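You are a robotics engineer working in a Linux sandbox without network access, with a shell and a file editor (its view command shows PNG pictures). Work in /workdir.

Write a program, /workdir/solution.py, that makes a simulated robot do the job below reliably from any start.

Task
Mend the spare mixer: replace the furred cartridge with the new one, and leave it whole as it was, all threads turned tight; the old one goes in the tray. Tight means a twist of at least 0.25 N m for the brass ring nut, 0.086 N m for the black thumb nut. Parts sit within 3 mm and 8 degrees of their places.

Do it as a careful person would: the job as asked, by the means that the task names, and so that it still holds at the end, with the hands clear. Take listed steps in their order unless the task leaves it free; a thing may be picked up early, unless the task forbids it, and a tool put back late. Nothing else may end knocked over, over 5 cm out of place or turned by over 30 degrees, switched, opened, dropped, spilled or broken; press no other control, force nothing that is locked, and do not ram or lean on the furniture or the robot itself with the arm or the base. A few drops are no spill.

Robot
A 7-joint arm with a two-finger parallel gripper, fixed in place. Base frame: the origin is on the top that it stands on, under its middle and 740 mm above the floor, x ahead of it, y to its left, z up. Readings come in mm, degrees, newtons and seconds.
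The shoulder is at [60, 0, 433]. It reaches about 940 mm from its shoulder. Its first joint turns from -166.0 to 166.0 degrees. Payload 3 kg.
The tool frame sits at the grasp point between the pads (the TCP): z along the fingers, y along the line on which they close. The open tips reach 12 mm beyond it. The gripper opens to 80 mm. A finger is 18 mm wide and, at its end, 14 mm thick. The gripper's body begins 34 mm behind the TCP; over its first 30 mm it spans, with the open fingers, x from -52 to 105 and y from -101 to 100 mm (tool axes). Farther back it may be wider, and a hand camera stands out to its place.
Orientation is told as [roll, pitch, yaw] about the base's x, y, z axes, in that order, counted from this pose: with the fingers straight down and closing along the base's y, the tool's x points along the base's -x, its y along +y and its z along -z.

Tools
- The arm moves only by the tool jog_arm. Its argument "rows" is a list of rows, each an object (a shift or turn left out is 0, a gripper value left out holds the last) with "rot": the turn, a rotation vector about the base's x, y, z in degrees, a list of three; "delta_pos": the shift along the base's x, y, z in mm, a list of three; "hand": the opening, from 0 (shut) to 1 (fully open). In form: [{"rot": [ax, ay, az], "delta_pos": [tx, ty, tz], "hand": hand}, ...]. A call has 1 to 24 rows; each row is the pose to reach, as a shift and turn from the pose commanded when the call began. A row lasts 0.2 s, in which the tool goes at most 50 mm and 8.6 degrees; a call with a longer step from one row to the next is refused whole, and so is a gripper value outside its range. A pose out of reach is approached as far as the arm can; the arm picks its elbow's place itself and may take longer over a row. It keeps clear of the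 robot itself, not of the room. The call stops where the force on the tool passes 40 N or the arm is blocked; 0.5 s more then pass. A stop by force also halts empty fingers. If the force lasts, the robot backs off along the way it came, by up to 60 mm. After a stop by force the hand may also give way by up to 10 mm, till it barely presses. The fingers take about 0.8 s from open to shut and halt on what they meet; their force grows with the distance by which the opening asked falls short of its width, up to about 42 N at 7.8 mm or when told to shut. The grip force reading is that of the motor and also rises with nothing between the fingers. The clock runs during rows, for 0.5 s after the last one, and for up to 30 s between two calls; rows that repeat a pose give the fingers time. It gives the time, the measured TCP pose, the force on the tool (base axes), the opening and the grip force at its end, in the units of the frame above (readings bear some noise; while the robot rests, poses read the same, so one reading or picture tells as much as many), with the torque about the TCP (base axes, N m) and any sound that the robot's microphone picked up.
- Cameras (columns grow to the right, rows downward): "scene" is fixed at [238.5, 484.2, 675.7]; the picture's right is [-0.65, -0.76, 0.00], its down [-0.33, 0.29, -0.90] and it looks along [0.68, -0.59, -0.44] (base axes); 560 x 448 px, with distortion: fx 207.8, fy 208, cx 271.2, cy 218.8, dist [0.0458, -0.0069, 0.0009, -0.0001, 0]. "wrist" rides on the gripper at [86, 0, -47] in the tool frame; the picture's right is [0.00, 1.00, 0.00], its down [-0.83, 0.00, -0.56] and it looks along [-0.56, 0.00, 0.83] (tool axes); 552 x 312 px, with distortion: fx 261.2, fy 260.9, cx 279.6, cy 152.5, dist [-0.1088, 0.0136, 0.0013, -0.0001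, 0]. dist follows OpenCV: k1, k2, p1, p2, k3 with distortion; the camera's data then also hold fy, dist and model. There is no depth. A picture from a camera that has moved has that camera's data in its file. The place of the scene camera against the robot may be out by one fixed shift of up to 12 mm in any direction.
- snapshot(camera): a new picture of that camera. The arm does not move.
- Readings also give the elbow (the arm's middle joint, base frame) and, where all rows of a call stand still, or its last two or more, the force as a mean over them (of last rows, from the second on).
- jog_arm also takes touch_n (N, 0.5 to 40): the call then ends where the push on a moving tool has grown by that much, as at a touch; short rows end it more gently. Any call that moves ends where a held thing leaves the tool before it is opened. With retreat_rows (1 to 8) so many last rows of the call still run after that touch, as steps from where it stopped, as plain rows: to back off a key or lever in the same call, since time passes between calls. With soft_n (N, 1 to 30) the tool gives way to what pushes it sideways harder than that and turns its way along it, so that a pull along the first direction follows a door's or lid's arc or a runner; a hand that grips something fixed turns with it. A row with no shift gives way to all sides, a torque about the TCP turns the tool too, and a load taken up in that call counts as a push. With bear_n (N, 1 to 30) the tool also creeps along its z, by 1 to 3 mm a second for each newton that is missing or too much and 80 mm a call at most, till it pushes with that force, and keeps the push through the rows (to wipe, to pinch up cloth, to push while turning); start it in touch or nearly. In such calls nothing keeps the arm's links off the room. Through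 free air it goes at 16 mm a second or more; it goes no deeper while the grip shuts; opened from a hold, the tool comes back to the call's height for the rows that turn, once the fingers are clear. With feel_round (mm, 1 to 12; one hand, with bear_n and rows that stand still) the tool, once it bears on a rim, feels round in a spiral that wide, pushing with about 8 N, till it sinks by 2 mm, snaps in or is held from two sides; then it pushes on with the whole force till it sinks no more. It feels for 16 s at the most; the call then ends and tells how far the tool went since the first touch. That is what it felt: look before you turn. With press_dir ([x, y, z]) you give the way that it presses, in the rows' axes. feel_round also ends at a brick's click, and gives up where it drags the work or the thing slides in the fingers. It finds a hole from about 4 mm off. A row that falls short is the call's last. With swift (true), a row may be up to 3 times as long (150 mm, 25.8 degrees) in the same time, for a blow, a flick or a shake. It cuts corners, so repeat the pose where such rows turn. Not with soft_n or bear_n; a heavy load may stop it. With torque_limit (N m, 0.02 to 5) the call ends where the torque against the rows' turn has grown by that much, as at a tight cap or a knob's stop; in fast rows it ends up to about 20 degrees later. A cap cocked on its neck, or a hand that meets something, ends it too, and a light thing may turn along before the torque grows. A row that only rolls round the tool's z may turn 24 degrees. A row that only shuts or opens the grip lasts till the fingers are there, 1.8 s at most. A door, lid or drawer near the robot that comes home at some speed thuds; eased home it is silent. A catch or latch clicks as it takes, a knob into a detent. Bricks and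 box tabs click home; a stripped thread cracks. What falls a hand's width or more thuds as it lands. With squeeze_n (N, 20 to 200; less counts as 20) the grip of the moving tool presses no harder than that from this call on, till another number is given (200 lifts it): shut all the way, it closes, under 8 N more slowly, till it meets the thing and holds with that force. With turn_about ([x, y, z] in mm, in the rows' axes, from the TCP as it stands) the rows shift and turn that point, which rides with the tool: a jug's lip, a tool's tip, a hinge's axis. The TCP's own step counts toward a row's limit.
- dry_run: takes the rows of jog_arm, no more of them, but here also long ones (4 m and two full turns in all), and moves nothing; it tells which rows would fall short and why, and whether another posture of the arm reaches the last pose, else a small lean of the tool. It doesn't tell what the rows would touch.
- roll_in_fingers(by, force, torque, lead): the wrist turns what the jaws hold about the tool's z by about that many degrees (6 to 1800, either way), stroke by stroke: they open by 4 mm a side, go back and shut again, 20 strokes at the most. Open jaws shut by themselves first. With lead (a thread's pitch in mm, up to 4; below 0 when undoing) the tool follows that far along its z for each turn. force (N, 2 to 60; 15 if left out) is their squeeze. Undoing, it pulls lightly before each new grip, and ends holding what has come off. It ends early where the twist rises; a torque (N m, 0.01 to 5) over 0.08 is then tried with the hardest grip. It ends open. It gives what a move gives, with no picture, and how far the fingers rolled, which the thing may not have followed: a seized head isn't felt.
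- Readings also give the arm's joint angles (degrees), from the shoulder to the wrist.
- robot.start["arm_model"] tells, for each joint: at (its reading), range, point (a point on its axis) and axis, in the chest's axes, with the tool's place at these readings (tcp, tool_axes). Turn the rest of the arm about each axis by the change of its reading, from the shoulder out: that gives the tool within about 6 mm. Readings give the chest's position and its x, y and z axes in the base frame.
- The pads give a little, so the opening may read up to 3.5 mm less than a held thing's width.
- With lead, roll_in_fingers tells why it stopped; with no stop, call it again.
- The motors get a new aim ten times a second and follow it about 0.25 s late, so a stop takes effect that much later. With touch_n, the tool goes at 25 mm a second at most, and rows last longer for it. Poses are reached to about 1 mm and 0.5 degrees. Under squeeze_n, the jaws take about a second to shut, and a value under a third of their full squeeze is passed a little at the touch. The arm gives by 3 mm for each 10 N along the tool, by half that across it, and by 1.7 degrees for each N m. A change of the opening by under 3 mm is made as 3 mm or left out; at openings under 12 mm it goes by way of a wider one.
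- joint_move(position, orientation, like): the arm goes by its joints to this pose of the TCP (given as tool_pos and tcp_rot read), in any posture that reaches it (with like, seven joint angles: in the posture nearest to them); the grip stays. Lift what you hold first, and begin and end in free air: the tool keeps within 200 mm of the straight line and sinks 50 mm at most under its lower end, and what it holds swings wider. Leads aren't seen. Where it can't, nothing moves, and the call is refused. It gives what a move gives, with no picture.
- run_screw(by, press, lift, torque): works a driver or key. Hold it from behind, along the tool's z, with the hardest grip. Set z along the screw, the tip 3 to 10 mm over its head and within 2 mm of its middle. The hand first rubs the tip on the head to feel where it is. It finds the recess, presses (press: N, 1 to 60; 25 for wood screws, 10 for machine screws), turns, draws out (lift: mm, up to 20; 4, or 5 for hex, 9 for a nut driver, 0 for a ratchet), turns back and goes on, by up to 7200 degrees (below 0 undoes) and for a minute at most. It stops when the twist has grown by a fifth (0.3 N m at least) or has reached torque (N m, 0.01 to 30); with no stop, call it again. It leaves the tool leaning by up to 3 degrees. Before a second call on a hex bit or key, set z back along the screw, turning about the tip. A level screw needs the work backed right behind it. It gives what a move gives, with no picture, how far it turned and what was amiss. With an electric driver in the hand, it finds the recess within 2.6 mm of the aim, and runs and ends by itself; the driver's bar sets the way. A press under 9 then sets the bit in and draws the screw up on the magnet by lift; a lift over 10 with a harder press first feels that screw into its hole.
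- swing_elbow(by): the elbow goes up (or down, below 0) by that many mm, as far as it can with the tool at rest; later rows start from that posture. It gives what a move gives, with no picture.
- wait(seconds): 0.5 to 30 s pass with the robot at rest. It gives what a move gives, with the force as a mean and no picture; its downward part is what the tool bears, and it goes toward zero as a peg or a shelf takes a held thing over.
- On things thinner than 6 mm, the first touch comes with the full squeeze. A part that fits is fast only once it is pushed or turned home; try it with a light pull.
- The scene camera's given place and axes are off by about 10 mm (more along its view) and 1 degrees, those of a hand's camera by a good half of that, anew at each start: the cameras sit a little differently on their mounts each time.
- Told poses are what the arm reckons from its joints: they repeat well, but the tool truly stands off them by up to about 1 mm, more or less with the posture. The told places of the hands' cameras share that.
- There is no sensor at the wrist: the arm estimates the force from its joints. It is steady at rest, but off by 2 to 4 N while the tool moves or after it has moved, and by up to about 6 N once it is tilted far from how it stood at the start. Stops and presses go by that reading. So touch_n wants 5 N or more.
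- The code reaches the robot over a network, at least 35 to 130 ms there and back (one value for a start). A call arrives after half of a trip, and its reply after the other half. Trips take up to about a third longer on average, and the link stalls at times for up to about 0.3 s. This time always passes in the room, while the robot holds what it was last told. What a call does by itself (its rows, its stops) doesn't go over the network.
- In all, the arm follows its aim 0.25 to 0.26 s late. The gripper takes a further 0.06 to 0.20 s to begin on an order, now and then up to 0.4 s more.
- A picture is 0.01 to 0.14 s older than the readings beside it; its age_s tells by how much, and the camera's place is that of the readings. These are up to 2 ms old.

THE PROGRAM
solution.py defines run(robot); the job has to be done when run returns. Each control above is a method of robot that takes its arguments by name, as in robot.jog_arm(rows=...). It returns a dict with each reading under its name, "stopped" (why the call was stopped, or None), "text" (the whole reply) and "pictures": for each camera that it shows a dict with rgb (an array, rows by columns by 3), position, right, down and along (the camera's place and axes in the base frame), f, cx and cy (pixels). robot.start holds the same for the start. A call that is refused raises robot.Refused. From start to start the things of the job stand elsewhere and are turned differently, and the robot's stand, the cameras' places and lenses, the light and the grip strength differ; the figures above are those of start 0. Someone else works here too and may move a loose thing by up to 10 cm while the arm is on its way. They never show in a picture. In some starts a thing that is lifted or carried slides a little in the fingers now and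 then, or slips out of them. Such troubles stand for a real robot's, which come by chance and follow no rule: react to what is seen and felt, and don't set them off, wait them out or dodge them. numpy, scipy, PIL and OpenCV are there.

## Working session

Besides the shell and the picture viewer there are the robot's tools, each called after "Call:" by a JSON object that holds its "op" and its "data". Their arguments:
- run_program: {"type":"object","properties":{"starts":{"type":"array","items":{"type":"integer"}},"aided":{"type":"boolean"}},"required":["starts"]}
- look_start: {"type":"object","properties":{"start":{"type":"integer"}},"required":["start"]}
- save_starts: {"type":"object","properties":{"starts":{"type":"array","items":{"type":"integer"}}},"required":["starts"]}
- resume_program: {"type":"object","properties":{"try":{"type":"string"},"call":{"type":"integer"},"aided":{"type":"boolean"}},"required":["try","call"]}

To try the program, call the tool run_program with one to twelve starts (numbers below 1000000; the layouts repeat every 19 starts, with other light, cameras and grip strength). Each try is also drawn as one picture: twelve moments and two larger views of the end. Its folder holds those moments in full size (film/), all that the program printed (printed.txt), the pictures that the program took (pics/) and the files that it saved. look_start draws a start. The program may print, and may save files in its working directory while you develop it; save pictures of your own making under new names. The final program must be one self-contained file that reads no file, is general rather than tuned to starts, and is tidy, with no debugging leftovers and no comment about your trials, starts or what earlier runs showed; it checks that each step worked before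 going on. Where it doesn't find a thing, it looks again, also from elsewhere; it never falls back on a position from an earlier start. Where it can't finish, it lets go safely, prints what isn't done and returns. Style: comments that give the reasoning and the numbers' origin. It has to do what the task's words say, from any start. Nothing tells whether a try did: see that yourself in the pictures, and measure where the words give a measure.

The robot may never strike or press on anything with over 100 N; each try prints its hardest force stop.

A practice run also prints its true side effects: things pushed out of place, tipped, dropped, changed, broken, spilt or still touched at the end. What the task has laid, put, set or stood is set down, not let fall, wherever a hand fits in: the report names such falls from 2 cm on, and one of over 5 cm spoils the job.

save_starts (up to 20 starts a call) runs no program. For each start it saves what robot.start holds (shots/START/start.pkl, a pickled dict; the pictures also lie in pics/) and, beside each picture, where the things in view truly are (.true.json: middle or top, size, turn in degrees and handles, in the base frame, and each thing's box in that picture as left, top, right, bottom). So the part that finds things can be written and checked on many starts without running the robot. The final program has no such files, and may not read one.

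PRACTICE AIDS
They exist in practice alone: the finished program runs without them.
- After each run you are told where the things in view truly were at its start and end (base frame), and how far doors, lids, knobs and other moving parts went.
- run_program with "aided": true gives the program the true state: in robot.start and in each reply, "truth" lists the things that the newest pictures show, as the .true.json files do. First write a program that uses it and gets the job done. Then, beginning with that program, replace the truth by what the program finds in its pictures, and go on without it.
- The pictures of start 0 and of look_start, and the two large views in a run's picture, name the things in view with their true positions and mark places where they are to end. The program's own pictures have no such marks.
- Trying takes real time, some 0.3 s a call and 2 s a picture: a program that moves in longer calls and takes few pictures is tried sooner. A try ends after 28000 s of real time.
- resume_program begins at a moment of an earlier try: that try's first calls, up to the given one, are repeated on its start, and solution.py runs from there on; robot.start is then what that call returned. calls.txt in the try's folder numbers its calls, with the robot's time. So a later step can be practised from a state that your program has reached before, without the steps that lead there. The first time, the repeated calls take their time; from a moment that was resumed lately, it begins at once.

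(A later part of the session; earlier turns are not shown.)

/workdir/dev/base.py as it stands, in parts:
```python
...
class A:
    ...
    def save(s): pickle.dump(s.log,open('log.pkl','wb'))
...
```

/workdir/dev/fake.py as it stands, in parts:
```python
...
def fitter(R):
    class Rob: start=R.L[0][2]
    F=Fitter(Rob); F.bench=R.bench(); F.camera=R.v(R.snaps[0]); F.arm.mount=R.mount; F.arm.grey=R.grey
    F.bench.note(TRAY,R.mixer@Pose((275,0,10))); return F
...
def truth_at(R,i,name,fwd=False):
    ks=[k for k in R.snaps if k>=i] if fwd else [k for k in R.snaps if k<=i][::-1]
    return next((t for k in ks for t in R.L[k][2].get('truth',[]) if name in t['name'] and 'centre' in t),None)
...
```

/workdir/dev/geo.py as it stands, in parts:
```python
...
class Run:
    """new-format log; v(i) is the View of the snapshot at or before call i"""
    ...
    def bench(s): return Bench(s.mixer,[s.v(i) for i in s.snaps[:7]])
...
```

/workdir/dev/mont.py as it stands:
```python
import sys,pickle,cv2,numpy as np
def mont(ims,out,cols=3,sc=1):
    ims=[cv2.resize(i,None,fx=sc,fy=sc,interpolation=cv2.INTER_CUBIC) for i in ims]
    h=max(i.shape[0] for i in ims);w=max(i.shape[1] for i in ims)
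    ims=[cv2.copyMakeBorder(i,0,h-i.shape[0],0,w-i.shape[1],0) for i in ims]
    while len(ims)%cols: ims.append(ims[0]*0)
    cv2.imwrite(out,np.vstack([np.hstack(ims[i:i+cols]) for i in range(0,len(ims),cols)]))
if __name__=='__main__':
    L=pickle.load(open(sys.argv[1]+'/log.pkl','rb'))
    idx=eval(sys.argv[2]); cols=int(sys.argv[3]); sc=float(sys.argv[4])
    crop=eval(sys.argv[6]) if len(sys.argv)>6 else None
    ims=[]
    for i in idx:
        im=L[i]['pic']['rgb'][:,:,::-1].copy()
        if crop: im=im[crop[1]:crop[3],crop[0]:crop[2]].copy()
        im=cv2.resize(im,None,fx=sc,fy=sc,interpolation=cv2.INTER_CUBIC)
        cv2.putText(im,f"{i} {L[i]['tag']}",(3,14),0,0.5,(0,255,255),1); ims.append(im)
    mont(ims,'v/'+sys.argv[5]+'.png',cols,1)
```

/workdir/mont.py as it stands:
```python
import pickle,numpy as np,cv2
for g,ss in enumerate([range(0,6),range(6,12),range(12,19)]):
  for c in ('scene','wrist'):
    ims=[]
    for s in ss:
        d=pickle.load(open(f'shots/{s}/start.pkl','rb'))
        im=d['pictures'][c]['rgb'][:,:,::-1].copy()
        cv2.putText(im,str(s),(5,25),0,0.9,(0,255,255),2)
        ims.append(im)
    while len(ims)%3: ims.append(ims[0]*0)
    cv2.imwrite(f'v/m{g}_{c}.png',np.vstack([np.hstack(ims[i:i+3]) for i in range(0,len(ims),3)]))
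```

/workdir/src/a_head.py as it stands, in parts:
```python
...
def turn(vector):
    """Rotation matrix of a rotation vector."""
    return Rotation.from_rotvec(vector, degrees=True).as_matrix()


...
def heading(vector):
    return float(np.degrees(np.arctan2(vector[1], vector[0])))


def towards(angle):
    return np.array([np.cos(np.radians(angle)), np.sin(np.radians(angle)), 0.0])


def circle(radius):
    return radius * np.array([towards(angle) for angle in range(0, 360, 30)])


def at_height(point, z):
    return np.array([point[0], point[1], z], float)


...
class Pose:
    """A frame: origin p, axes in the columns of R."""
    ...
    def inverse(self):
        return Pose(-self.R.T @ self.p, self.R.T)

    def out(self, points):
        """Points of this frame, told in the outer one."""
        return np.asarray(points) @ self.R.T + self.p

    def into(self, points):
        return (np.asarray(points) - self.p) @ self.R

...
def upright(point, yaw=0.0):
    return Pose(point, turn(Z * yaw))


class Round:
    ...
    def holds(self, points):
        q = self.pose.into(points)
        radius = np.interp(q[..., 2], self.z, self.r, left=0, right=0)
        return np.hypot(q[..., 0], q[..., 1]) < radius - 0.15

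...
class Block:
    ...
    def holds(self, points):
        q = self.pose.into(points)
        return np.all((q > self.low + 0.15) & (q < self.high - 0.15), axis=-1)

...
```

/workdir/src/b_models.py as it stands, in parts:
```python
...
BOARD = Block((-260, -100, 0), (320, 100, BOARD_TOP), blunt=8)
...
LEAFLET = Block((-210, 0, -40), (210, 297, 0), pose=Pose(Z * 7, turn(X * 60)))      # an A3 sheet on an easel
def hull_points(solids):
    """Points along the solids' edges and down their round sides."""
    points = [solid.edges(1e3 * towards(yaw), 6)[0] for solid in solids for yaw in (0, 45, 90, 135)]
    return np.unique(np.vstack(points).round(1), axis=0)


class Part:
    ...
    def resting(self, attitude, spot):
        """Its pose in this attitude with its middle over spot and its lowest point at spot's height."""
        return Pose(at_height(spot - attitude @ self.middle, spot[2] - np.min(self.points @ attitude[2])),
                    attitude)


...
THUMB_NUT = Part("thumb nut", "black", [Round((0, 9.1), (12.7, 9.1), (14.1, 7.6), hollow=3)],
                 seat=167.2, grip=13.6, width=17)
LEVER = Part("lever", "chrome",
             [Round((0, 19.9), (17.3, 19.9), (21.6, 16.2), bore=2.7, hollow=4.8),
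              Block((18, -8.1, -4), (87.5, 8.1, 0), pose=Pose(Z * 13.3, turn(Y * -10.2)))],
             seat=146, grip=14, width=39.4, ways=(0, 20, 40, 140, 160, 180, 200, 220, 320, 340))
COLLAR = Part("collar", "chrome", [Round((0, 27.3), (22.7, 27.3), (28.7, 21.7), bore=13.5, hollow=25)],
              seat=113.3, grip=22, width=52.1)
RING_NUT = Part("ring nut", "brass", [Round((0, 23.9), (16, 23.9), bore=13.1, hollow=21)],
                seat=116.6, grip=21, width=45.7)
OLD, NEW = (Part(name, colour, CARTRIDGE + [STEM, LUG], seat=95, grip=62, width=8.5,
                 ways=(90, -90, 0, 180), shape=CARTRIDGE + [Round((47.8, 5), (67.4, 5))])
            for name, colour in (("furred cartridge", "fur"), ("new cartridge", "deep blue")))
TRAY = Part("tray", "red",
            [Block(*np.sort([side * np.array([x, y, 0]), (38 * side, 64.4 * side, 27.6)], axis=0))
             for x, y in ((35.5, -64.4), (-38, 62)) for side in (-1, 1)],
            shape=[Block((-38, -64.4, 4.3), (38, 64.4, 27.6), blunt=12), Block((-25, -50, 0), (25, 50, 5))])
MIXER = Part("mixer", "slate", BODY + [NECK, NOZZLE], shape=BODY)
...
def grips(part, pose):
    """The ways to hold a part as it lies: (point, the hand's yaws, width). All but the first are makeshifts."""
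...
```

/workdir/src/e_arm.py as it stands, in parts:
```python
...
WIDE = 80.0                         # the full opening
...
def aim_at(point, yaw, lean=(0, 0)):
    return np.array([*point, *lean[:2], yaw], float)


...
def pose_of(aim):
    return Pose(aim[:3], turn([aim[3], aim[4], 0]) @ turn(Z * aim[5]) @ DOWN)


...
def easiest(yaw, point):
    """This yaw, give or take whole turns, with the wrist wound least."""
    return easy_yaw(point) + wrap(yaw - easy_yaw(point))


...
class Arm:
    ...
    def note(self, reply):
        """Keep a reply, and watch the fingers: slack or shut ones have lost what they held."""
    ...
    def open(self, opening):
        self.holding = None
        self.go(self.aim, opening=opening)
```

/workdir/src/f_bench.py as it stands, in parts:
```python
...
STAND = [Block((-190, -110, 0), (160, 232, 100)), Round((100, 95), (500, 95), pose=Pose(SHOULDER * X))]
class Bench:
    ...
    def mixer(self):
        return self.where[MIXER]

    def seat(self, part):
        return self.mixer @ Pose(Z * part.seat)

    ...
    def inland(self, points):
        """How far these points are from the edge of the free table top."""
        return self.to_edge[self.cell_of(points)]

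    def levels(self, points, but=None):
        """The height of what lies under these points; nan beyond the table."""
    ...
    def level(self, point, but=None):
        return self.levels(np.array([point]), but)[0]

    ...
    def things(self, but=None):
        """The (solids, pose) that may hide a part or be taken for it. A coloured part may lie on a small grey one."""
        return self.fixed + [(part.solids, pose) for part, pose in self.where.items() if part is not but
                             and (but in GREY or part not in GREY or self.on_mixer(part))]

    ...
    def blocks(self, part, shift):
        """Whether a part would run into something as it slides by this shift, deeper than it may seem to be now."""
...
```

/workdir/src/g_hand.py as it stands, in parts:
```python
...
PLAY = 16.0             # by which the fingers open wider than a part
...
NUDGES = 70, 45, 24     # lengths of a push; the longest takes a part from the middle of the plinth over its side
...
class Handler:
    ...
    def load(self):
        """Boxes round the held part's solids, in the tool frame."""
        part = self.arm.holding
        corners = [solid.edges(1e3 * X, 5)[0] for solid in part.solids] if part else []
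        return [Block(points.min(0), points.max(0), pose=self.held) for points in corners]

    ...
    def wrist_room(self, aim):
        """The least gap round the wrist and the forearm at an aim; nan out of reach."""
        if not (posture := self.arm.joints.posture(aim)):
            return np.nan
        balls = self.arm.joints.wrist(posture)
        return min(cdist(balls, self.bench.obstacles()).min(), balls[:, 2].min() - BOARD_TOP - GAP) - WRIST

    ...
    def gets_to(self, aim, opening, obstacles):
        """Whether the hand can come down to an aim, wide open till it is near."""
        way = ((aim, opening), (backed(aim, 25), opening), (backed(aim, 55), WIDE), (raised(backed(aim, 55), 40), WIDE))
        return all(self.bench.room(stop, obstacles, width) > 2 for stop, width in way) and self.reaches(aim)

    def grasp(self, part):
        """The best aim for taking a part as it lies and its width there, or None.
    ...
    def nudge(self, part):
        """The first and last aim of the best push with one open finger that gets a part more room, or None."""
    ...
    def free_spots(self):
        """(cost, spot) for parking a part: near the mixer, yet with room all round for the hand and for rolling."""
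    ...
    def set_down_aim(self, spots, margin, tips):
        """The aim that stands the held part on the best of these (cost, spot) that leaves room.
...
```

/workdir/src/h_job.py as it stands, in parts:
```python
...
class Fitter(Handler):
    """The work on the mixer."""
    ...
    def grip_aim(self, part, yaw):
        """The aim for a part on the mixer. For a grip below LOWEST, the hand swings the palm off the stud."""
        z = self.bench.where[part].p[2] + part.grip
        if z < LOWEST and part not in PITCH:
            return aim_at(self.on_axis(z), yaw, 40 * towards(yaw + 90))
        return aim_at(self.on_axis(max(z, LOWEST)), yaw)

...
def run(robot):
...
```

```bash
cd /workdir; tail -75 runs/051_start209/calls.txt | awk '{printf "%s:%s:%s ", $1,$2,substr($4,1,4)} END {print ""}'; python - <<'EOF'
from PIL import Image
import glob
fs=sorted(glob.glob('runs/051_start209/pics/*_wrist.png'))
print([f[-13:-10] for f in fs[-22:]])
W,H=552,312
im=Image.new('RGB',(2*W,2*H))
for i,f in enumerate([fs[1],fs[-3],fs[-2],fs[-1]]): im.paste(Image.open(f).resize((W,H)),(i%2*W,i//2*H))
im.save('v/209.png')
EOF
cat src/f_bench.py | sed -n 1,168p; cat dev/fake.py
```

```text
355:579.3:snap 356:587.0:jog_ 357:588.1:join 358:589.5:jog_ 359:592.8:jog_ 360:594.5:jog_ 361:595.9:jog_ 362:598.5:jog_ 363:599.9:join 364:600.0:snap 365:606.3:jog_ 366:607.7:jog_ 367:609.5:join 368:610.2:jog_ 369:610.3:snap 370:617.6:jog_ 371:618.9:join 372:618.9:snap 373:628.9:jog_ 374:630.2:jog_ 375:630.9:jog_ 376:633.6:jog_ 377:634.7:jog_ 378:634.8:snap 379:639.5:jog_ 380:640.2:jog_ 381:640.2:snap 382:649.5:jog_ 383:650.8:jog_ 384:651.8:jog_ 385:653.1:jog_ 386:654.3:join 387:655.5:jog_ 388:655.5:snap 389:661.9:jog_ 390:662.7:jog_ 391:662.7:snap 392:672.4:jog_ 393:673.7:jog_ 394:674.7:jog_ 395:678.5:jog_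 396:679.9:join 397:681.0:jog_ 398:681.1:snap 399:685.2:jog_ 400:685.9:jog_ 401:686.0:snap 402:694.5:jog_ 403:695.9:jog_ 404:696.8:jog_ 405:698.2:jog_ 406:699.3:join 407:700.5:jog_ 408:700.5:snap 409:706.9:jog_ 410:708.3:jog_ 411:710.1:join 412:710.8:jog_ 413:710.9:snap 414:716.3:jog_ 415:717.1:jog_ 416:717.1:snap 417:727.4:jog_ 418:728.8:jog_ 419:729.7:jog_ 420:733.5:jog_ 421:734.9:join 422:736.1:jog_ 423:736.1:snap 424:740.2:jog_ 425:741.0:jog_ 426:741.0:snap 427:749.7:jog_ 428:751.1:jog_ 429:752.0:jog_ 
['372', '374', '381', '382', '394', '395', '398', '399', '408', '414', '417', '423', '427', '434', '437', '445', '448', '455', '461', '464', '471', '474']


# ----------------------------------------------------------------- the bench

# Measured in pictures of the hand: its flat body, the box and the camera at its sides, the flange, the wrist.
PALM = Block((-22, -103, -105), (22, 103, -34))
HAND = [PALM, Block((-53, -25, -95), (-22, 25, -44)), Block((22, -28, -100), (110, 28, -36)),
        Block((-46, -103, -145), (46, 103, -100)), Block((-60, -60, -290), (60, 60, -145))]
HAND_CORNERS = np.vstack([block.corners for block in HAND])
# The robot's own foot plate, which juts out over the table, and its first link.
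STAND = [Block((-190, -110, 0), (160, 232, 100)), Round((100, 95), (500, 95), pose=Pose(SHOULDER * X))]


class Bench:
    """What stands where, and how much room that leaves the hand."""

    CELL, HALF = 10, 600        # of the map of the table

    def __init__(self, mixer, views):
        self.board = mixer      # the mixer's frame as it was found; the mixer itself stands loose
        self.where = {MIXER: mixer}
        self.where.update({part: self.seat(part) for part in (OLD, RING_NUT, COLLAR, LEVER, THUMB_NUT)})
        self.cells = mixer.out(level_grid((0, 0), self.HALF, self.CELL, 0))
        table = self.map_table(views)
        self.fixed, self.fixed_points = [(STAND, Pose())], hull_points(STAND)
        leaflet = self.find_leaflet(views)
        if leaflet:
            sheet = (leaflet @ LEAFLET.pose).out(np.mgrid[-210:211:14, 0:309:14, -40:1:40].reshape(3, -1).T)
            self.fixed, self.fixed_points = self.fixed + [([LEAFLET], leaflet)], np.vstack([self.fixed_points, sheet])
            table &= ~Block((-210, 0, -1), (210, 300, 1), pose=leaflet).holds(self.cells)
        self.to_edge = self.CELL * ndimage.distance_transform_edt(table)

    def map_table(self, views):
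        """The cells that show wood or board. The closing bridges glare and what stands on them."""
        top = np.any([view.shows(self.cells, view.paint("wood") + view.paint("blue")) for view in views], axis=0)
        pieces = ndimage.label(ndimage.binary_opening(top, iterations=2))[0]
        top = pieces == np.argmax(np.bincount(pieces.ravel())[1:]) + 1
        return ndimage.binary_fill_holes(ndimage.binary_closing(top, np.ones((3, 15))))

    def find_leaflet(self, views):
        """The leaflet's pose, or None: where its slanted sheet covers most paper and least table in the pictures."""
        sheet = LEAFLET.pose.out(np.mgrid[-200:201:20, 10:297:40, 0:1].T[0])
        space = self.cells + sheet[:, :1, None] * Z
        rays = np.array([view.camera.p - space for view in views])
        paints = [view.paint("paper") - 2 * (view.paint("wood") + view.paint("blue")) - 0.1 for view in views]
        votes = [view.sees(space, self.fixed) * view.sample(view.project(space), cv2.blur(paint, (9, 9)))[..., 0]
                 for view, paint in zip(views, paints)] / np.maximum(np.linalg.norm(rays, axis=-1), 200) ** 3
        guesses = []
        for yaw in range(0, 360, 3):
            facing = np.maximum(0, rays @ (turn(Z * (self.board.yaw + yaw)) @ LEAFLET.pose.R[:, 2]))
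            steps = np.round(upright((0, 0, 0), yaw).out(sheet) / self.CELL).astype(int)
            match = sum(np.roll(level, (-y, -x), (0, 1))
                        for level, row in zip(np.sum(votes * facing, 0), steps) for x, y, _ in row)
            guesses.append((match.max(), upright(self.cells.reshape(-1, 3)[match.argmax()], self.board.yaw + yaw)))
        # Its print has edges too, on which a single fit may stick.
        starts = [max(guesses, key=first)[1] @ Pose((x, y, 0)) for x in range(-50, 51, 25) for y in (-15, 0, 15)]
        pose, score = max((fit_pose(views, [LEAFLET], start, (12, 8, 5, 3), (10, 10, 0.001), FLAT[1], self.things())
                           for start in starts), key=second)
        trace("leaflet", score, pose.p, pose.yaw)
        return pose if score > 0.4 else None

    @property
    def mixer(self):
        return self.where[MIXER]

    def seat(self, part):
        return self.mixer @ Pose(Z * part.seat)

    def note(self, part, pose):
        """Keep a thing's pose. The parts on the mixer go along with it."""
        if part is MIXER:
            shift = pose @ self.mixer.inverse()
            self.where.update({rider: shift @ self.where[rider] for rider in filter(self.on_mixer, self.where)})
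        self.where[part] = pose

    def on_mixer(self, part):
        """Whether a part is in its seat or somewhere along the stud above it."""
        pose = self.where[part]
        return apart(pose.p, self.mixer.p) < 15 and OLD.seat - 5 < pose.p[2] < entry(part) + 2

    def cell_of(self, points):
        cells = np.round((np.clip(self.board.into(points), -self.HALF, self.HALF) + self.HALF) / self.CELL).astype(int)
        return cells[..., 1], cells[..., 0]

    def inland(self, points):
        """How far these points are from the edge of the free table top."""
        return self.to_edge[self.cell_of(points)]

    def levels(self, points, but=None):
        """The height of what lies under these points; nan beyond the table."""
        levels = np.where(self.inland(points) > 0, 0.0, np.nan)
        tops = [(BOARD, self.board, BOARD_TOP)]
        tops += [(part.shape[0], self.where[part], top) for part, top in ((MIXER, BODY[0].high[2]), (TRAY, TRAY_FLOOR))
                 if part in self.where and part is not but]
        for block, pose, top in tops:
            local = pose.into(points)
            levels[np.all(((local > block.low) & (local < block.high))[:, :2], 1)] = pose.p[2] + top
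        return levels

    def level(self, point, but=None):
        return self.levels(np.array([point]), but)[0]

    def ground(self, view, but):
        """The height of the bare ground that each pixel should show; -1 on known things and beyond the table."""
        pixels = np.indices(view.size).T.reshape(-1, 2)
        ground = np.full(len(pixels), -1.0)
        things = self.things(but) + [([BOARD], self.board)]
        for level in np.unique(np.nan_to_num(self.levels(self.cells.reshape(-1, 3), but))):
            points = view.on_level(pixels, level)
            there = self.levels(points, but) == level
            there[there] = view.sees(points[there], things)
            ground[there] = level
        return ground.reshape(view.size[::-1])

    def over_ground(self, points):
        return np.min(points[:, 2] - np.nan_to_num(self.levels(points)))

    def under_hand(self, aim):
        return self.over_ground(pose_of(aim).out(HAND_CORNERS))

    def under_fingers(self, aim, opening):
        tips = [(x, side * (opening / 2 + y), z)
                for x, y, z, side in itertools.product((-9, -3, 3, 9), (0, 9, 18), (4, 12), (-1, 1))]
        return self.over_ground(pose_of(aim).out(tips))

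    def things(self, but=None):
        """The (solids, pose) that may hide a part or be taken for it. A coloured part may lie on a small grey one."""
        return self.fixed + [(part.solids, pose) for part, pose in self.where.items() if part is not but
                             and (but in GREY or part not in GREY or self.on_mixer(part))]

    def obstacles(self, but=None):
        return np.vstack([self.fixed_points] + [pose.out(part.points) for part, pose in self.where.items()
                                                if part is not but])

    def hazards(self):
        """The obstacles, and the room over the mixer's neck, where a lost part may have stuck."""
        return np.vstack([self.obstacles(), *(self.mixer.out(circle(27) + z * Z) for z in range(125, 206, 10))])

    def blocks(self, part, shift):
        """Whether a part would run into something as it slides by this shift, deeper than it may seem to be now."""
        points = self.where[part].out(part.middle + 0.85 * (part.points - part.middle))
        points = points + np.linspace(0 * shift, shift, 8)[:, None]
        things = [(other.solids, pose) for other, pose in self.where.items() if other is not part]
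        sunk = sum(solid.holds(pose.into(points)).sum(1)
                   for solids, pose in self.fixed + things + [([BOARD], self.board)] for solid in solids)
        return sunk.max() > 1.3 * sunk[0]

    def props_up(self, part, pose):
        """Whether a ledge or another thing is near enough for a part at this pose to lean on it."""
        points = pose.out(part.points)
        return np.ptp(self.levels(points, part)) != 0 or cdist(points, self.obstacles(part)).min() < 10

    def carrying_way(self, part, start, goal):
        """Corners of the way on which a fall does least harm: over bare table, and far from its edge."""
        tops, obstacles = np.zeros(self.to_edge.shape), self.obstacles(part)
        np.maximum.at(tops, self.cell_of(obstacles), obstacles[:, 2])
        tops = ndimage.gaussian_filter(ndimage.maximum_filter(tops, 2 * round(part.radius / self.CELL) + 3), 1)
        harm = 1 + tops / 6 + np.maximum(0, 180 - self.to_edge) / 25
        # Nearer to the shoulder than this, the arm folds up.
        harm += np.maximum(0, 370 - np.linalg.norm((self.cells - SHOULDER)[..., :2], axis=-1)) / 10
        corners = np.vstack([at_height(start, 0), at_height(goal, 0), self.cells[40:84:4, 32:96:4].reshape(-1, 3)])
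        legs = np.linspace(corners[:, None], corners, 40)
        costs = harm[self.cell_of(legs)].mean(0) * np.linalg.norm(legs[-1] - legs[0], axis=-1) + 20
        onward, way = dijkstra(costs, indices=1, return_predecessors=True)[1], [0]
        while way[-1] != 1:
            way.append(onward[way[-1]])
        return corners[way]

exec(open('/workdir/dev/geo.py').read())
for f in sorted(glob.glob('/workdir/src/[g-h]_*.py')): exec(compile(open(f).read(),f,'exec'))
def trace(*a): pass
def fitter(R):
    class Rob: start=R.L[0][2]
    F=Fitter(Rob); F.bench=R.bench(); F.camera=R.v(R.snaps[0]); F.arm.mount=R.mount; F.arm.grey=R.grey
    F.bench.note(TRAY,R.mixer@Pose((275,0,10))); return F
PARTS={p.name:p for p in (THUMB_NUT,LEVER,COLLAR,RING_NUT,OLD,NEW,TRAY)}
def truth_at(R,i,name,fwd=False):
    ks=[k for k in R.snaps if k>=i] if fwd else [k for k in R.snaps if k<=i][::-1]
    return next((t for k in ks for t in R.L[k][2].get('truth',[]) if name in t['name'] and 'centre' in t),None)
def state(F,R,i,but=None):
    """bench from the latest truth"""
    for n,p in PARTS.items():
        t=truth_at(R,i,n)
        if t and p is not but:
            c=(p.points.min(0)+p.points.max(0))/2*([1,1,1] if p is LEVER else [0,0,1])
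            F.bench.where[p]=Pose(t['centre'],turn(Z*t['yaw'])@turn(X*t['tilt']))@Pose(-c)
```

View /workdir/v/209.png

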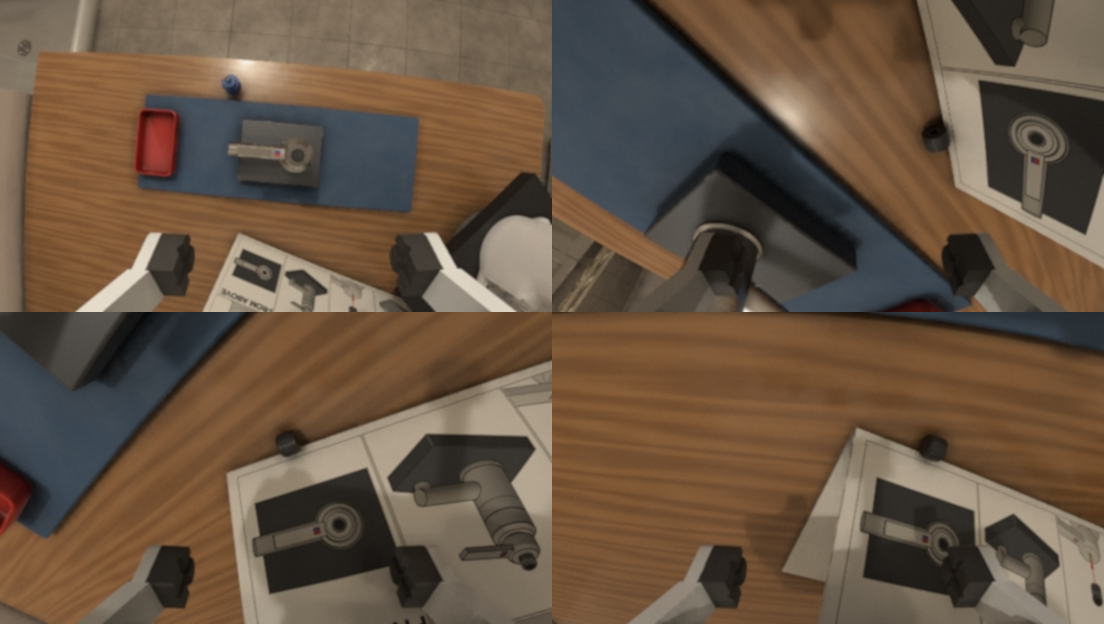

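```bash
cd /workdir && cat dev/geo.py | head -70; cat dev/k9.py; ls runs/*/log.pkl | wc -l; ls runs/04*/log.pkl; nproc; cat runs/051_start209/pics/474_wrist.json | head -c 700
```

```text
import sys,pickle,glob,json,copy
sys.path.insert(0,'/workdir/dev')
for f in sorted(glob.glob('/workdir/src/[a-f]_*.py')): exec(compile(open(f).read(),f,'exec'))
from mont import mont
R0=np.diag([-1.,1,-1])
def toolpose(r): return Pose(r['tool_pos'],Rotation.from_euler('xyz',r['tcp_rot'],degrees=True).as_matrix()@R0)
def load(run,mount=None):
    V=[]
    for l in pickle.load(open(f'/workdir/runs/{run}/log.pkl','rb')):
        v=View(l['pic'],toolpose(l['reading']),mount,l['reading']['opening']); v.tag=l['tag']; v.T={t['name']:t for t in l['snap'].get('truth',[]) if 'centre' in t}; V.append(v)
    return V
def moved(solids,z):
    out=[copy.copy(s) for s in solids]
    for s in out: s.pose=Pose((0,0,z))@s.pose
    return out
def draw(v,things,sc=3,crop=None,gam=1,pad=12,size=None):
    im=(255*(v.rgb[:,:,::-1]/255)**gam).astype('u1'); P=[v.outline(s,p)[1] for s,p in things]; A=np.vstack(P) if P else np.zeros((0,2))
    if crop is None: crop=(0,0,*v.size)
    if crop=='auto':
        if not len(A): A=np.array([[0,0],v.size])
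        c=(A.min(0)+A.max(0))/2; h=(A.max(0)-A.min(0)).max()/2+pad; crop=(max(0,int(c[0]-h)),max(0,int(c[1]-h)),int(c[0]+h),int(c[1]+h))
        if size: sc=size/(2*h)
    im=cv2.resize(im[crop[1]:crop[3],crop[0]:crop[2]],None,fx=sc,fy=sc,interpolation=cv2.INTER_CUBIC)
    for q in (A-crop[:2]+.5)*sc-.5: cv2.circle(im,(int(round(q[0]*4)),int(round(q[1]*4))),4,(0,255,0),-1,16,2)
    return im
from scipy.spatial import cKDTree
def cal(st):
    p,R,q,S=pickle.load(open('/workdir/dev/cal.pkl','rb'))[st]; return Pose(p,R),Pose(q,S)
def fitdims(make,P,items,reaches=(3,2,2),prior=3):
    """items: (view,pose,others)"""
    P=dict(P); K=list(P)
    for reach in reaches:
        J=[];r=[];W=[]
        for v,pose,oth in items:
            S=make(**P); pts,px,nm=v.outline(S,pose,oth,2)
            if not len(pts): continue
            off,w=v.nearest_edges(px,nm,reach); eye=pose.into(v.camera.p)
            def near(S):
                E=[s.edges(eye,.3) for s in S]; D=np.vstack([e[0] for e in E]); T=np.vstack([e[1] for e in E]); i=cKDTree(D).query(pts)[1]
                q=D[i]+T[i]*np.sum((pts-D[i])*T[i],1)[:,None]; return np.sum((v.project(pose.out(q))-px)*nm,1)
            b=near(S); J.append(np.stack([(near(make(**{**P,k:P[k]+.1}))-b)/.1 for k in K],1)); r.append(-off); W.append(w)
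        J=np.vstack(J); r=np.concatenate(r); W=np.concatenate(W); d=np.zeros(len(K))
        for sc in np.geomspace(reach,max(.4,reach/5),6):
            t=W/(1+((r+J@d)/sc)**2)**2; H=J.T@(J*t[:,None])+np.eye(len(K))/prior**2; d=-np.linalg.solve(H,J.T@(t*r))
        for k,x in zip(K,d): P[k]+=x
    sd=np.sqrt(np.diag(np.linalg.inv(H)))
    print(' '.join(f'{k}={P[k]:.1f}({s:.1f})' for k,s in zip(K,sd)),'score',np.mean(np.minimum(1,2*W)*(abs(r+J@d)<.8)).round(2)); return P
class Run:
    """new-format log; v(i) is the View of the snapshot at or before call i"""
    def __init__(s,name):
        s.dir=glob.glob(f'/workdir/runs/{name}')[0]; s.L=pickle.load(open(s.dir+'/log.pkl','rb')); s.snaps=[i for i,l in enumerate(s.L) if l[0]=='snapshot']
        s.mount=s.grey=None
        try: s.mount,s.mixer,s.grey=[Pose(*x) if isinstance(x,tuple) else x for x in pickle.load(open(f'/tmp/cal_{s.dir.split("/")[-1]}','rb'))]
        except FileNotFoundError:
            V=[s.v(i) for i in s.snaps[:7]]; b=find_board(V[:1]); q,_=find_mixer(V[:4],b); s.mixer,_=calibrate(V,q,[BOARD]+WHOLE,(5,3,2,2)); s.mount=V[0].mount; s.grey=board_grey(V[0],b)
            pickle.dump([(s.mount.p,s.mount.R),(s.mixer.p,s.mixer.R),s.grey],open(f'/tmp/cal_{s.dir.split("/")[-1]}','wb'))
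    def r(s,i): return next(l[2] for l in s.L[i::-1] if isinstance(l[2],dict) and 'tool_pos' in l[2])
    def v(s,i):
        i=max(k for k in s.snaps if k<=i); r=s.r(i); p=s.L[i][2]
        v=View(p['pictures']['wrist'],toolpose(r),s.mount,r['opening'],s.grey); v.T={t['name']:t for t in p.get('truth',[]) if 'centre' in t}; v.i=i; return v
    def bench(s): return Bench(s.mixer,[s.v(i) for i in s.snaps[:7]])
def lab(im,t): cv2.putText(im,str(t),(3,14),0,.5,(0,255,255)); return im
"""planning chain: random rest pose -> grasp -> set_down_aim -> ... till ready"""
exec(open('/workdir/dev/fake.py').read())
from multiprocessing import Pool
import time
def chain(F,part):
    B=F.bench; log=''
    for k in range(12):
        g=F.grasp(part)
        if not g: return log+'G'
        aim,w=g
        if F.ready(part,aim): return log+'.'
        F.held=pose_of(aim).inverse()@B.where[part]; F.arm.holding,F.arm.width=part,w; F.arm.aim=aim
        try: a=F.set_down_aim(F.free_spots(),8,(0,))
        except (Trouble,Setback): return log+f'R{np.round(F.righting(part,F.held))}{F.held.p.round()}'
        finally: nose=F.nose_down(a) if 'a' in dir() else 0; F.arm.holding=None
        pose=pose_of(a)@F.held; m=pose.out(part.middle); t=pose.tilt
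        if nose or t<45 or abs(F.held.R[1,2])>.8: A=turn(Z*pose.yaw)
        else:
            h=np.cross(pose.R[:,2],Z); A=turn(h*((t+45)%90-45)/max(np.linalg.norm(h),1e-9))@pose.R
        log+=f'{t:.0f}>'
        B.note(part,part.resting(A,at_height(m,B.level(m))))
    return log+'L'
def one(run):
    R=Run(run); F=fitter(R); B=F.bench; rng=np.random.default_rng(int(run[9:])); out=[]
    t=truth_at(R,R.snaps[0],'new'); B.note(NEW,upright(at_height(np.array(t['centre']),B.level(np.array(t['centre']))),0))
    order=[THUMB_NUT,LEVER,COLLAR,RING_NUT]
    for p in order:
        aim=F.grip_aim(p,easiest(B.mixer.yaw,B.mixer.p)); F.held=pose_of(aim).inverse()@B.where[p]; F.arm.holding,F.arm.width=p,p.width
        B.note(p,pose_of(F.set_down_aim(F.free_spots(),8,(0,)))@F.held); F.arm.holding=None
    B.note(OLD,B.where[TRAY]@Pose(4*Z))
    for part in (NEW,RING_NUT,COLLAR):
        keep=B.where[part]; res=[]
        def hit(pose): return any(s.holds(pl.into(pose.out(part.points)+.3*Z)).any() for S,pl in B.things(part)+[([BOARD],B.board)] for s in S)
        t0=time.time()
        while len(res)<4:
            p=R.mixer.out(rng.uniform([-160,-130,0],[200,160,0])); tilt=90 if part is NEW else 180 if part is LEVER else (90,180)[len(res)%2]
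            pose=part.resting(turn(Z*rng.uniform(0,360))@turn(X*tilt),at_height(p,np.nan_to_num(B.level(p))))
            if hit(pose) or B.inland(p)<20: continue
            B.note(part,pose)
            c=chain(F,part)
            if c!='G': res.append(c)
        out.append(f'  {part.name} {time.time()-t0:.0f}s '+' '.join(res)); B.note(part,keep)
    return run+'\n'+'\n'.join(out)
if __name__=='__main__':
    for s in Pool(2).imap(one,sys.argv[1:]): print(s,flush=True)
141
runs/040_start1000/log.pkl
runs/040_start1001/log.pkl
runs/040_start1002/log.pkl
runs/040_start1003/log.pkl
runs/040_start1004/log.pkl
runs/040_start1005/log.pkl
runs/040_start1006/log.pkl
runs/040_start1008/log.pkl
runs/040_start154/log.pkl
runs/040_start155/log.pkl
runs/040_start163/log.pkl
runs/040_start164/log.pkl
runs/042_start171/log.pkl
runs/046_start1002/log.pkl
runs/047_start177/log.pkl
runs/047_start178/log.pkl
runs/047_start179/log.pkl
runs/047_start180/log.pkl
runs/047_start181/log.pkl
runs/047_start182/log.pkl
runs/047_start183/log.pkl
runs/047_start184/log.pkl
runs/047_start185/log.pkl
runs/047_start186/log.pkl
runs/047_start187/log.pkl
runs/047_start188/log.pkl
2
{"position": [480.7, 344.2, 166.3], "right": [-0.6502, -0.7598, 0.0011], "down": [-0.6277, 0.5381, 0.5626], "along": [-0.428, 0.3651, -0.8267], "f": 261.2, "cx": 279.6, "cy": 152.5, "fy": 260.9, "dist": [-0.1088, 0.0136, 0.0013, -0.0001, 0], "model": "radial", "age_s": 0.044}
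```

```bash
cd /workdir && cat > dev/n1.py <<'EOF'
exec(open('/workdir/dev/fake.py').read())
import collections
R=Run('042_start171'); F=fitter(R); B=F.bench
L=B.fixed[1][1]; print('leaflet',L.p,L.yaw, 'nut in leaflet frame',L.into([365,355,9]),'in mixer frame',B.mixer.into([365,355,9]))
part=THUMB_NUT
for yaw in (27,47,117):
    pose=part.resting(turn(Z*(yaw+90))@turn(X*90),np.array([365,355,0.])); B.note(part,pose)
    print(yaw,F.grasp(part),F.nudge(part))
m=pose.out(part.middle); print('inland',B.inland(m),B.level(m))
for b in range(0,360,15):
    print(b,[(int(B.inland(m+l*towards(B.mixer.yaw+b))),B.blocks(part,l*towards(B.mixer.yaw+b))*1) for l in NUDGES],end='; ')
EOF
time python dev/n1.py 2>&1 | sed 's/np.int64//g'
```

```text
leaflet [ 2.25448524e+02  2.92321673e+02 -1.95114939e-06] 26.9981892701256 nut in leaflet frame [152.79687716  -7.50341764   9.00000846] in mixer frame [ 39.34910113 182.69881778   9.        ]
27 None None
47 None None
117 None None
inland 14.142135623730951 0.0
0 [(14, (1)), (0, (1)), (10, (1))]; 15 [(10, (1)), (0, (1)), (0, (1))]; 30 [(0, (1)), (0, (1)), (0, (1))]; 45 [(0, (1)), (0, (1)), (0, (1))]; 60 [(0, (1)), (0, (1)), (0, (1))]; 75 [(0, (1)), (0, (1)), (0, (1))]; 90 [(0, (1)), (0, (1)), (0, (1))]; 105 [(0, (1)), (0, (1)), (0, (1))]; 120 [(0, (1)), (0, (1)), (0, (1))]; 135 [(0, (1)), (0, (1)), (0, (1))]; 150 [(0, (1)), (0, (1)), (10, (1))]; 165 [(20, (0)), (20, (0)), (10, (0))]; 180 [(36, (0)), (30, (0)), (20, (0))]; 195 [(53, (0)), (36, (0)), (20, (0))]; 210 [(60, (0)), (44, (0)), (30, (0))]; 225 [(76, (0)), (50, (0)), (30, (0))]; 240 [(82, (0)), (58, (0)), (36, (0))]; 255 [(76, (0)), (53, (0)), (36, (0))]; 270 [(80, (0)), (50, (0)), (31, (0))]; 285 [(63, (0)), (50, (0)), (30, (0))]; 300 [(60, (0)), (44, (0)), (30, (0))]; 315 [(50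, (0)), (31, (0)), (20, (0))]; 330 [(31, (0)), (20, (0)), (20, (0))]; 345 [(28, (1)), (10, (0)), (10, (0))]; 
real	0m23.436s
user	0m23.293s
sys	0m0.296s
```

```bash
cd /workdir && cat > dev/n2.py <<'EOF'
exec(open('/workdir/dev/fake.py').read())
import collections
R=Run('042_start171'); F=fitter(R); B=bench=F.bench; self=F
part=THUMB_NUT
pose=part.resting(turn(Z*(27+90))@turn(X*90),np.array([365,355,0.])); B.note(part,pose)
obstacles, bulk, middle = bench.obstacles(part), pose.out(part.bulk), pose.out(part.middle); floor=0
res=[]
for b,length in itertools.product((165,180,195,210,300,315,330,345),(45,)):
  push=length*towards(B.mixer.yaw+b)
  for opening in (WIDE,0):
   for aside,angle,swing,side in itertools.product((0, -0.6, 0.6), range(0, 360, 45), (-32, -20, 0, 20, 33, 45), (-1, 1) if opening else (0,)):
            track = upright(at_height(middle, floor + 4 + abs(swing) / 10), heading(push))
            tip = track.out([track.into(bulk)[:, 0].min() - 14-7*(opening==0), aside * part.radius, 0])
            aim = aim_at(tip, easiest(track.yaw + angle, tip), swing * towards(track.yaw + angle + 90))
            aim[:3] -= pose_of(aim).R @ [0, side * (WIDE / 2 + 7), 12]
            way = np.linspace(aim, aim + aim_at(push, 0), 3)
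            room=min(bench.room(stop, obstacles, opening) for stop in way)
            if room>1.5: res.append((b,opening,aside,angle,swing,side,round(room,1),F.gets_to(aim,opening,bench.obstacles()),round(F.wrist_room(aim),0),round(F.wrist_room(way[-1]),0)))
print(collections.Counter((r[0],r[1],r[7]) for r in res))
for r in res[:30]: print(*r)
print('grips')
for point,yaws,width in grips(part,pose):
    for yaw in yaws:
        print(width,round(yaw),[ (s,round(float(bench.room(a:=aim_at(point+4*Z,easiest(yaw,point),s*towards(yaw+90)),obstacles,width+PLAY))),float(np.round(F.wrist_room(a)))) for s in range(-45,64,9)])
EOF
time python dev/n2.py 2>&1
```

```text
Counter()
grips
17 27 [(-45, -39, nan), (-36, -22, nan), (-27, -5, nan), (-18, 0, -8.0), (-9, 0, -2.0), (0, 0, 33.0), (9, 0, 22.0), (18, 0, 23.0), (27, 0, 23.0), (36, 0, 20.0), (45, 0, 17.0), (54, -4, 25.0), (63, -14, 40.0)]
17 207 [(-45, -39, 17.0), (-36, -22, 19.0), (-27, -5, 22.0), (-18, 0, 23.0), (-9, 0, 22.0), (0, 0, 33.0), (9, 0, -2.0), (18, 0, -8.0), (27, 0, 56.0), (36, 0, 63.0), (45, 0, 52.0), (54, -4, 41.0), (63, -14, 27.0)]
14.0 117 [(-45, -45, 42.0), (-36, -28, 74.0), (-27, -11, 64.0), (-18, 0, 31.0), (-9, 0, 1.0), (0, 0, 35.0), (9, 0, 64.0), (18, 0, 46.0), (27, 0, 20.0), (36, 0, -9.0), (45, 0, -41.0), (54, 0, -58.0), (63, -10, -56.0)]
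14.0 297 [(-45, -35, nan), (-36, -18, nan), (-27, -1, nan), (-18, 0, nan), (-9, 0, nan), (0, 0, nan), (9, 0, 1.0), (18, 0, 31.0), (27, 0, 65.0), (36, 0, 74.0), (45, 0, 42.0), (54, 0, 9.0), (63, -13, -26.0)]
real	0m8.561s
user	0m8.536s
sys	0m0.228s
```

```bash
cd /workdir && cat > dev/n3.py <<'EOF'
"""parts that have rolled against something: can get_at reach them?  n3.py KIND RUNS"""
exec(open('/workdir/dev/fake.py').read())
from multiprocessing import Pool
import time,collections
def chain(F,part):
    B=F.bench
    for k in range(6):
        if F.grasp(part): return str(k)
        n=F.nudge(part)
        if not n: return 'X'*(k==0) or 'Y'
        d=(n[1]-n[0])[:3]; B.note(part,Pose(d*(1-6/np.linalg.norm(d)))@B.where[part])
        p=B.where[part]; m=p.out(part.middle); B.note(part,part.resting(p.R,at_height(m,np.nan_to_num(B.level(m)))))
    return 'L'
def one(run):
    kind=sys.argv[1]
    R=Run(run); F=fitter(R); B=F.bench; rng=np.random.default_rng(int(run[9:])); out=[]
    t=truth_at(R,R.snaps[0],'new'); B.note(NEW,upright(at_height(np.array(t['centre']),B.level(np.array(t['centre']))),0))
    for part,tilts in ((THUMB_NUT,(90,90,90,0,180)),(LEVER,(0,180)),(COLLAR,(0,90,180)),(RING_NUT,(0,90)),(OLD,(90,90,90))):
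        res=''
        def hit(pose):
            for i,(S,pl) in enumerate(B.things(part)+[([BOARD],B.board)]):
                if any(s.holds(pl.into(pose.out(part.points)+.3*Z)).any() for s in S):
                    return 'leaf' if S[0] is LEAFLET else 'board' if S[0] is BOARD else 'stand' if S is STAND else 'tray' if S is TRAY.solids else 'mixer' if S is MIXER.solids else 'part'
        for tilt in tilts:
            for tries in range(300):
                p=R.mixer.out(rng.uniform([-160,-130,0],[200,160,0])); d=towards(rng.uniform(0,360))
                pose=part.resting(turn(Z*rng.uniform(0,360))@turn(X*tilt),at_height(p,np.nan_to_num(B.level(p))))
                if hit(pose) or B.inland(p)<10: continue
                h=None
                for step in (10,1):
                  for k in range(60):
                    m=pose.out(part.middle)+d*step; z=np.nan_to_num(B.levels(pose.out(part.points))).max()
                    nxt=part.resting(pose.R,at_height(m,min(z,pose.out(part.points)[:,2].min())))
                    if h:=hit(nxt): break
                    pose=nxt
                if h==kind and (B.inland(pose.out(part.middle)+circle(15))>0).any() and (kind!='leaf' or B.fixed[1][1].into(pose.p)[1]<20): break
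            else: res+='-'; continue
            B.note(part,pose); res+=chain(F,part)
        out.append(res)
        B.note(part,B.seat(part)); p=part
        aim=F.grip_aim(p,easiest(B.mixer.yaw,B.mixer.p)); F.held=pose_of(aim).inverse()@B.where[p]; F.arm.holding,F.arm.width=p,p.width
        B.note(p,pose_of(F.set_down_aim(F.free_spots(),8,(0,)))@F.held); F.arm.holding=None
    return run+' '+' '.join(out)
if __name__=='__main__':
    c=collections.Counter()
    for s in Pool(2).imap(one,sys.argv[2:]): print(s,flush=True); c.update(''.join(s.split()[1:]))
    print(sorted(c.items()))
EOF
export OMP_NUM_THREADS=1; time python dev/n3.py leaf $(cd runs; ls -d 047_*) 042_start171
```

```text
047_start177 XXXXX 0Y 020 00 X3Y
047_start178 12111 00 000 00 102
047_start179 12211 10 000 00 140
047_start180 1XX1X 01 0Y0 0X 0X3
047_start181 XXXXX 00 0X0 00 YYX
047_start182 LX1YL 02 0Y0 X0 Y10
047_start183 Y1111 00 000 01 110
047_start184 1111X 10 000 0Y Y23
047_start185 11101 00 000 00 513
047_start186 212Y1 00 010 00 010
047_start187 2Y3X1 0X Y00 0X 0YY
047_start188 XYXXX 00 X00 0X X21
042_start171 11Y0X 00 000 01 000
[('0', 84), ('1', 41), ('2', 11), ('3', 5), ('4', 1), ('5', 1), ('L', 2), ('X', 32), ('Y', 18)]
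real	6m29.139s
user	12m24.747s
sys	0m1.251s
```

```bash
cd /workdir && python - <<'EOF'
s=open('dev/n3.py').read()
s=s.replace("B.note(part,pose); res+=chain(F,part)","B.note(part,pose); CASES.append((part.name,{q.name:(w.p,w.R) for q,w in B.where.items()})); res+='c'")
s=s.replace("out=[]\n","out=[]; CASES=[]\n",1)
s=s.replace("    return run+' '+' '.join(out)","    L=B.fixed[1][1]; st={k:v for k,v in R.L[0][2].items() if k!='pictures'}\n    pickle.dump((st,(B.board.p,B.board.R),B.to_edge,(L.p,L.R),CASES),open(f'/workdir/dev/cases/{kind}_{run}.pkl','wb'))\n    return run+' '+' '.join(out)")
open('dev/n3c.py','w').write(s)
EOF
mkdir -p dev/cases; export OMP_NUM_THREADS=1; time python dev/n3c.py leaf $(cd runs; ls -d 047_*) 042_start171 | tail -1
cat > dev/n4.py <<'EOF'
"""n4.py KIND [filter]: run get_at chain on cached cases (dev/n3c.py)"""
exec(open('/workdir/dev/n3.py').read().split('def one(')[0])
PARTS['mixer']=MIXER
def setup(f):
    st,board,to_edge,L,C=pickle.load(open(f,'rb'))
    class Rob: start=st
    class B2(Bench):
        def map_table(s,v): return to_edge>0
        def find_leaflet(s,v): return Pose(*L)
    F=Fitter(Rob); F.bench=B2(Pose(*board),[]); return F,C
def case(F,c):
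    F.bench.where={PARTS[n]:Pose(*w) for n,w in c[1].items()}; return PARTS[c[0]]
def one(f):
    F,C=setup(f); out=''
    for i,c in enumerate(C): out+=' '*(i>0 and c[0]!=C[i-1][0])+chain(F,case(F,c))
    return f[-7:-4]+' '+out
if __name__=='__main__':
    c=collections.Counter()
    for s in Pool(2).imap(one,sorted(glob.glob(f'/workdir/dev/cases/{sys.argv[1]}*'))): print(s,flush=True); c.update(''.join(s.split()[1:]))
    print(sorted(c.items()))
EOF
cat > dev/n5.py <<'EOF'
exec(open('/workdir/dev/n4.py').read().split('def one(f')[0])
res={177:'XXXXX 0Y 020 00 X3Y',178:'12111 00 000 00 102',179:'12211 10 000 00 140',180:'1XX1X 01 0Y0 0X 0X3',181:'XXXXX 00 0X0 00 YYX',182:'LX1YL 02 0Y0 X0 Y10',183:'Y1111 00 000 01 110',184:'1111X 10 000 0Y Y23',185:'11101 00 000 00 513',186:'212Y1 00 010 00 010',187:'2Y3X1 0X Y00 0X 0YY',188:'XYXXX 00 X00 0X X21',171:'11Y0X 00 000 01 000'}
ims=[]
for st in (177,180,181,182,184,187,188,171):
    F,C=setup(glob.glob(f'/workdir/dev/cases/leaf*{st}.pkl')[0]); B=F.bench; case(F,C[0])
    im=np.full((360,460,3),255,'u1'); px=lambda p:tuple(int(v) for v in (B.board.into(p)[:2]*(.5,-.5)+(230,260)))
    for p in B.obstacles(THUMB_NUT): cv2.circle(im,px(p),1,(150,150,150),-1)
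    for p in hull_points([BOARD]): cv2.circle(im,px(B.board.out(p)),1,(255,150,50),-1)
    for c,r in zip(C,res[st].replace(' ','')):
        part=case(F,c); cv2.circle(im,px(B.where[part].out(part.middle)),int(part.radius/2),(0,0,255) if r=='X' else (0,160,255) if r in 'YL' else (0,170,0),2)
    cv2.putText(im,str(st),(3,14),0,.5,0); ims.append(im)
ims.append(ims[0]*0)
cv2.imwrite('/workdir/v/n5.png',np.vstack([np.hstack(ims[i:i+3]) for i in (0,3,6)]))
EOF
python dev/n5.py
```

```text
[('c', 195)]
real	0m48.709s
user	1m26.947s
sys	0m1.210s
```

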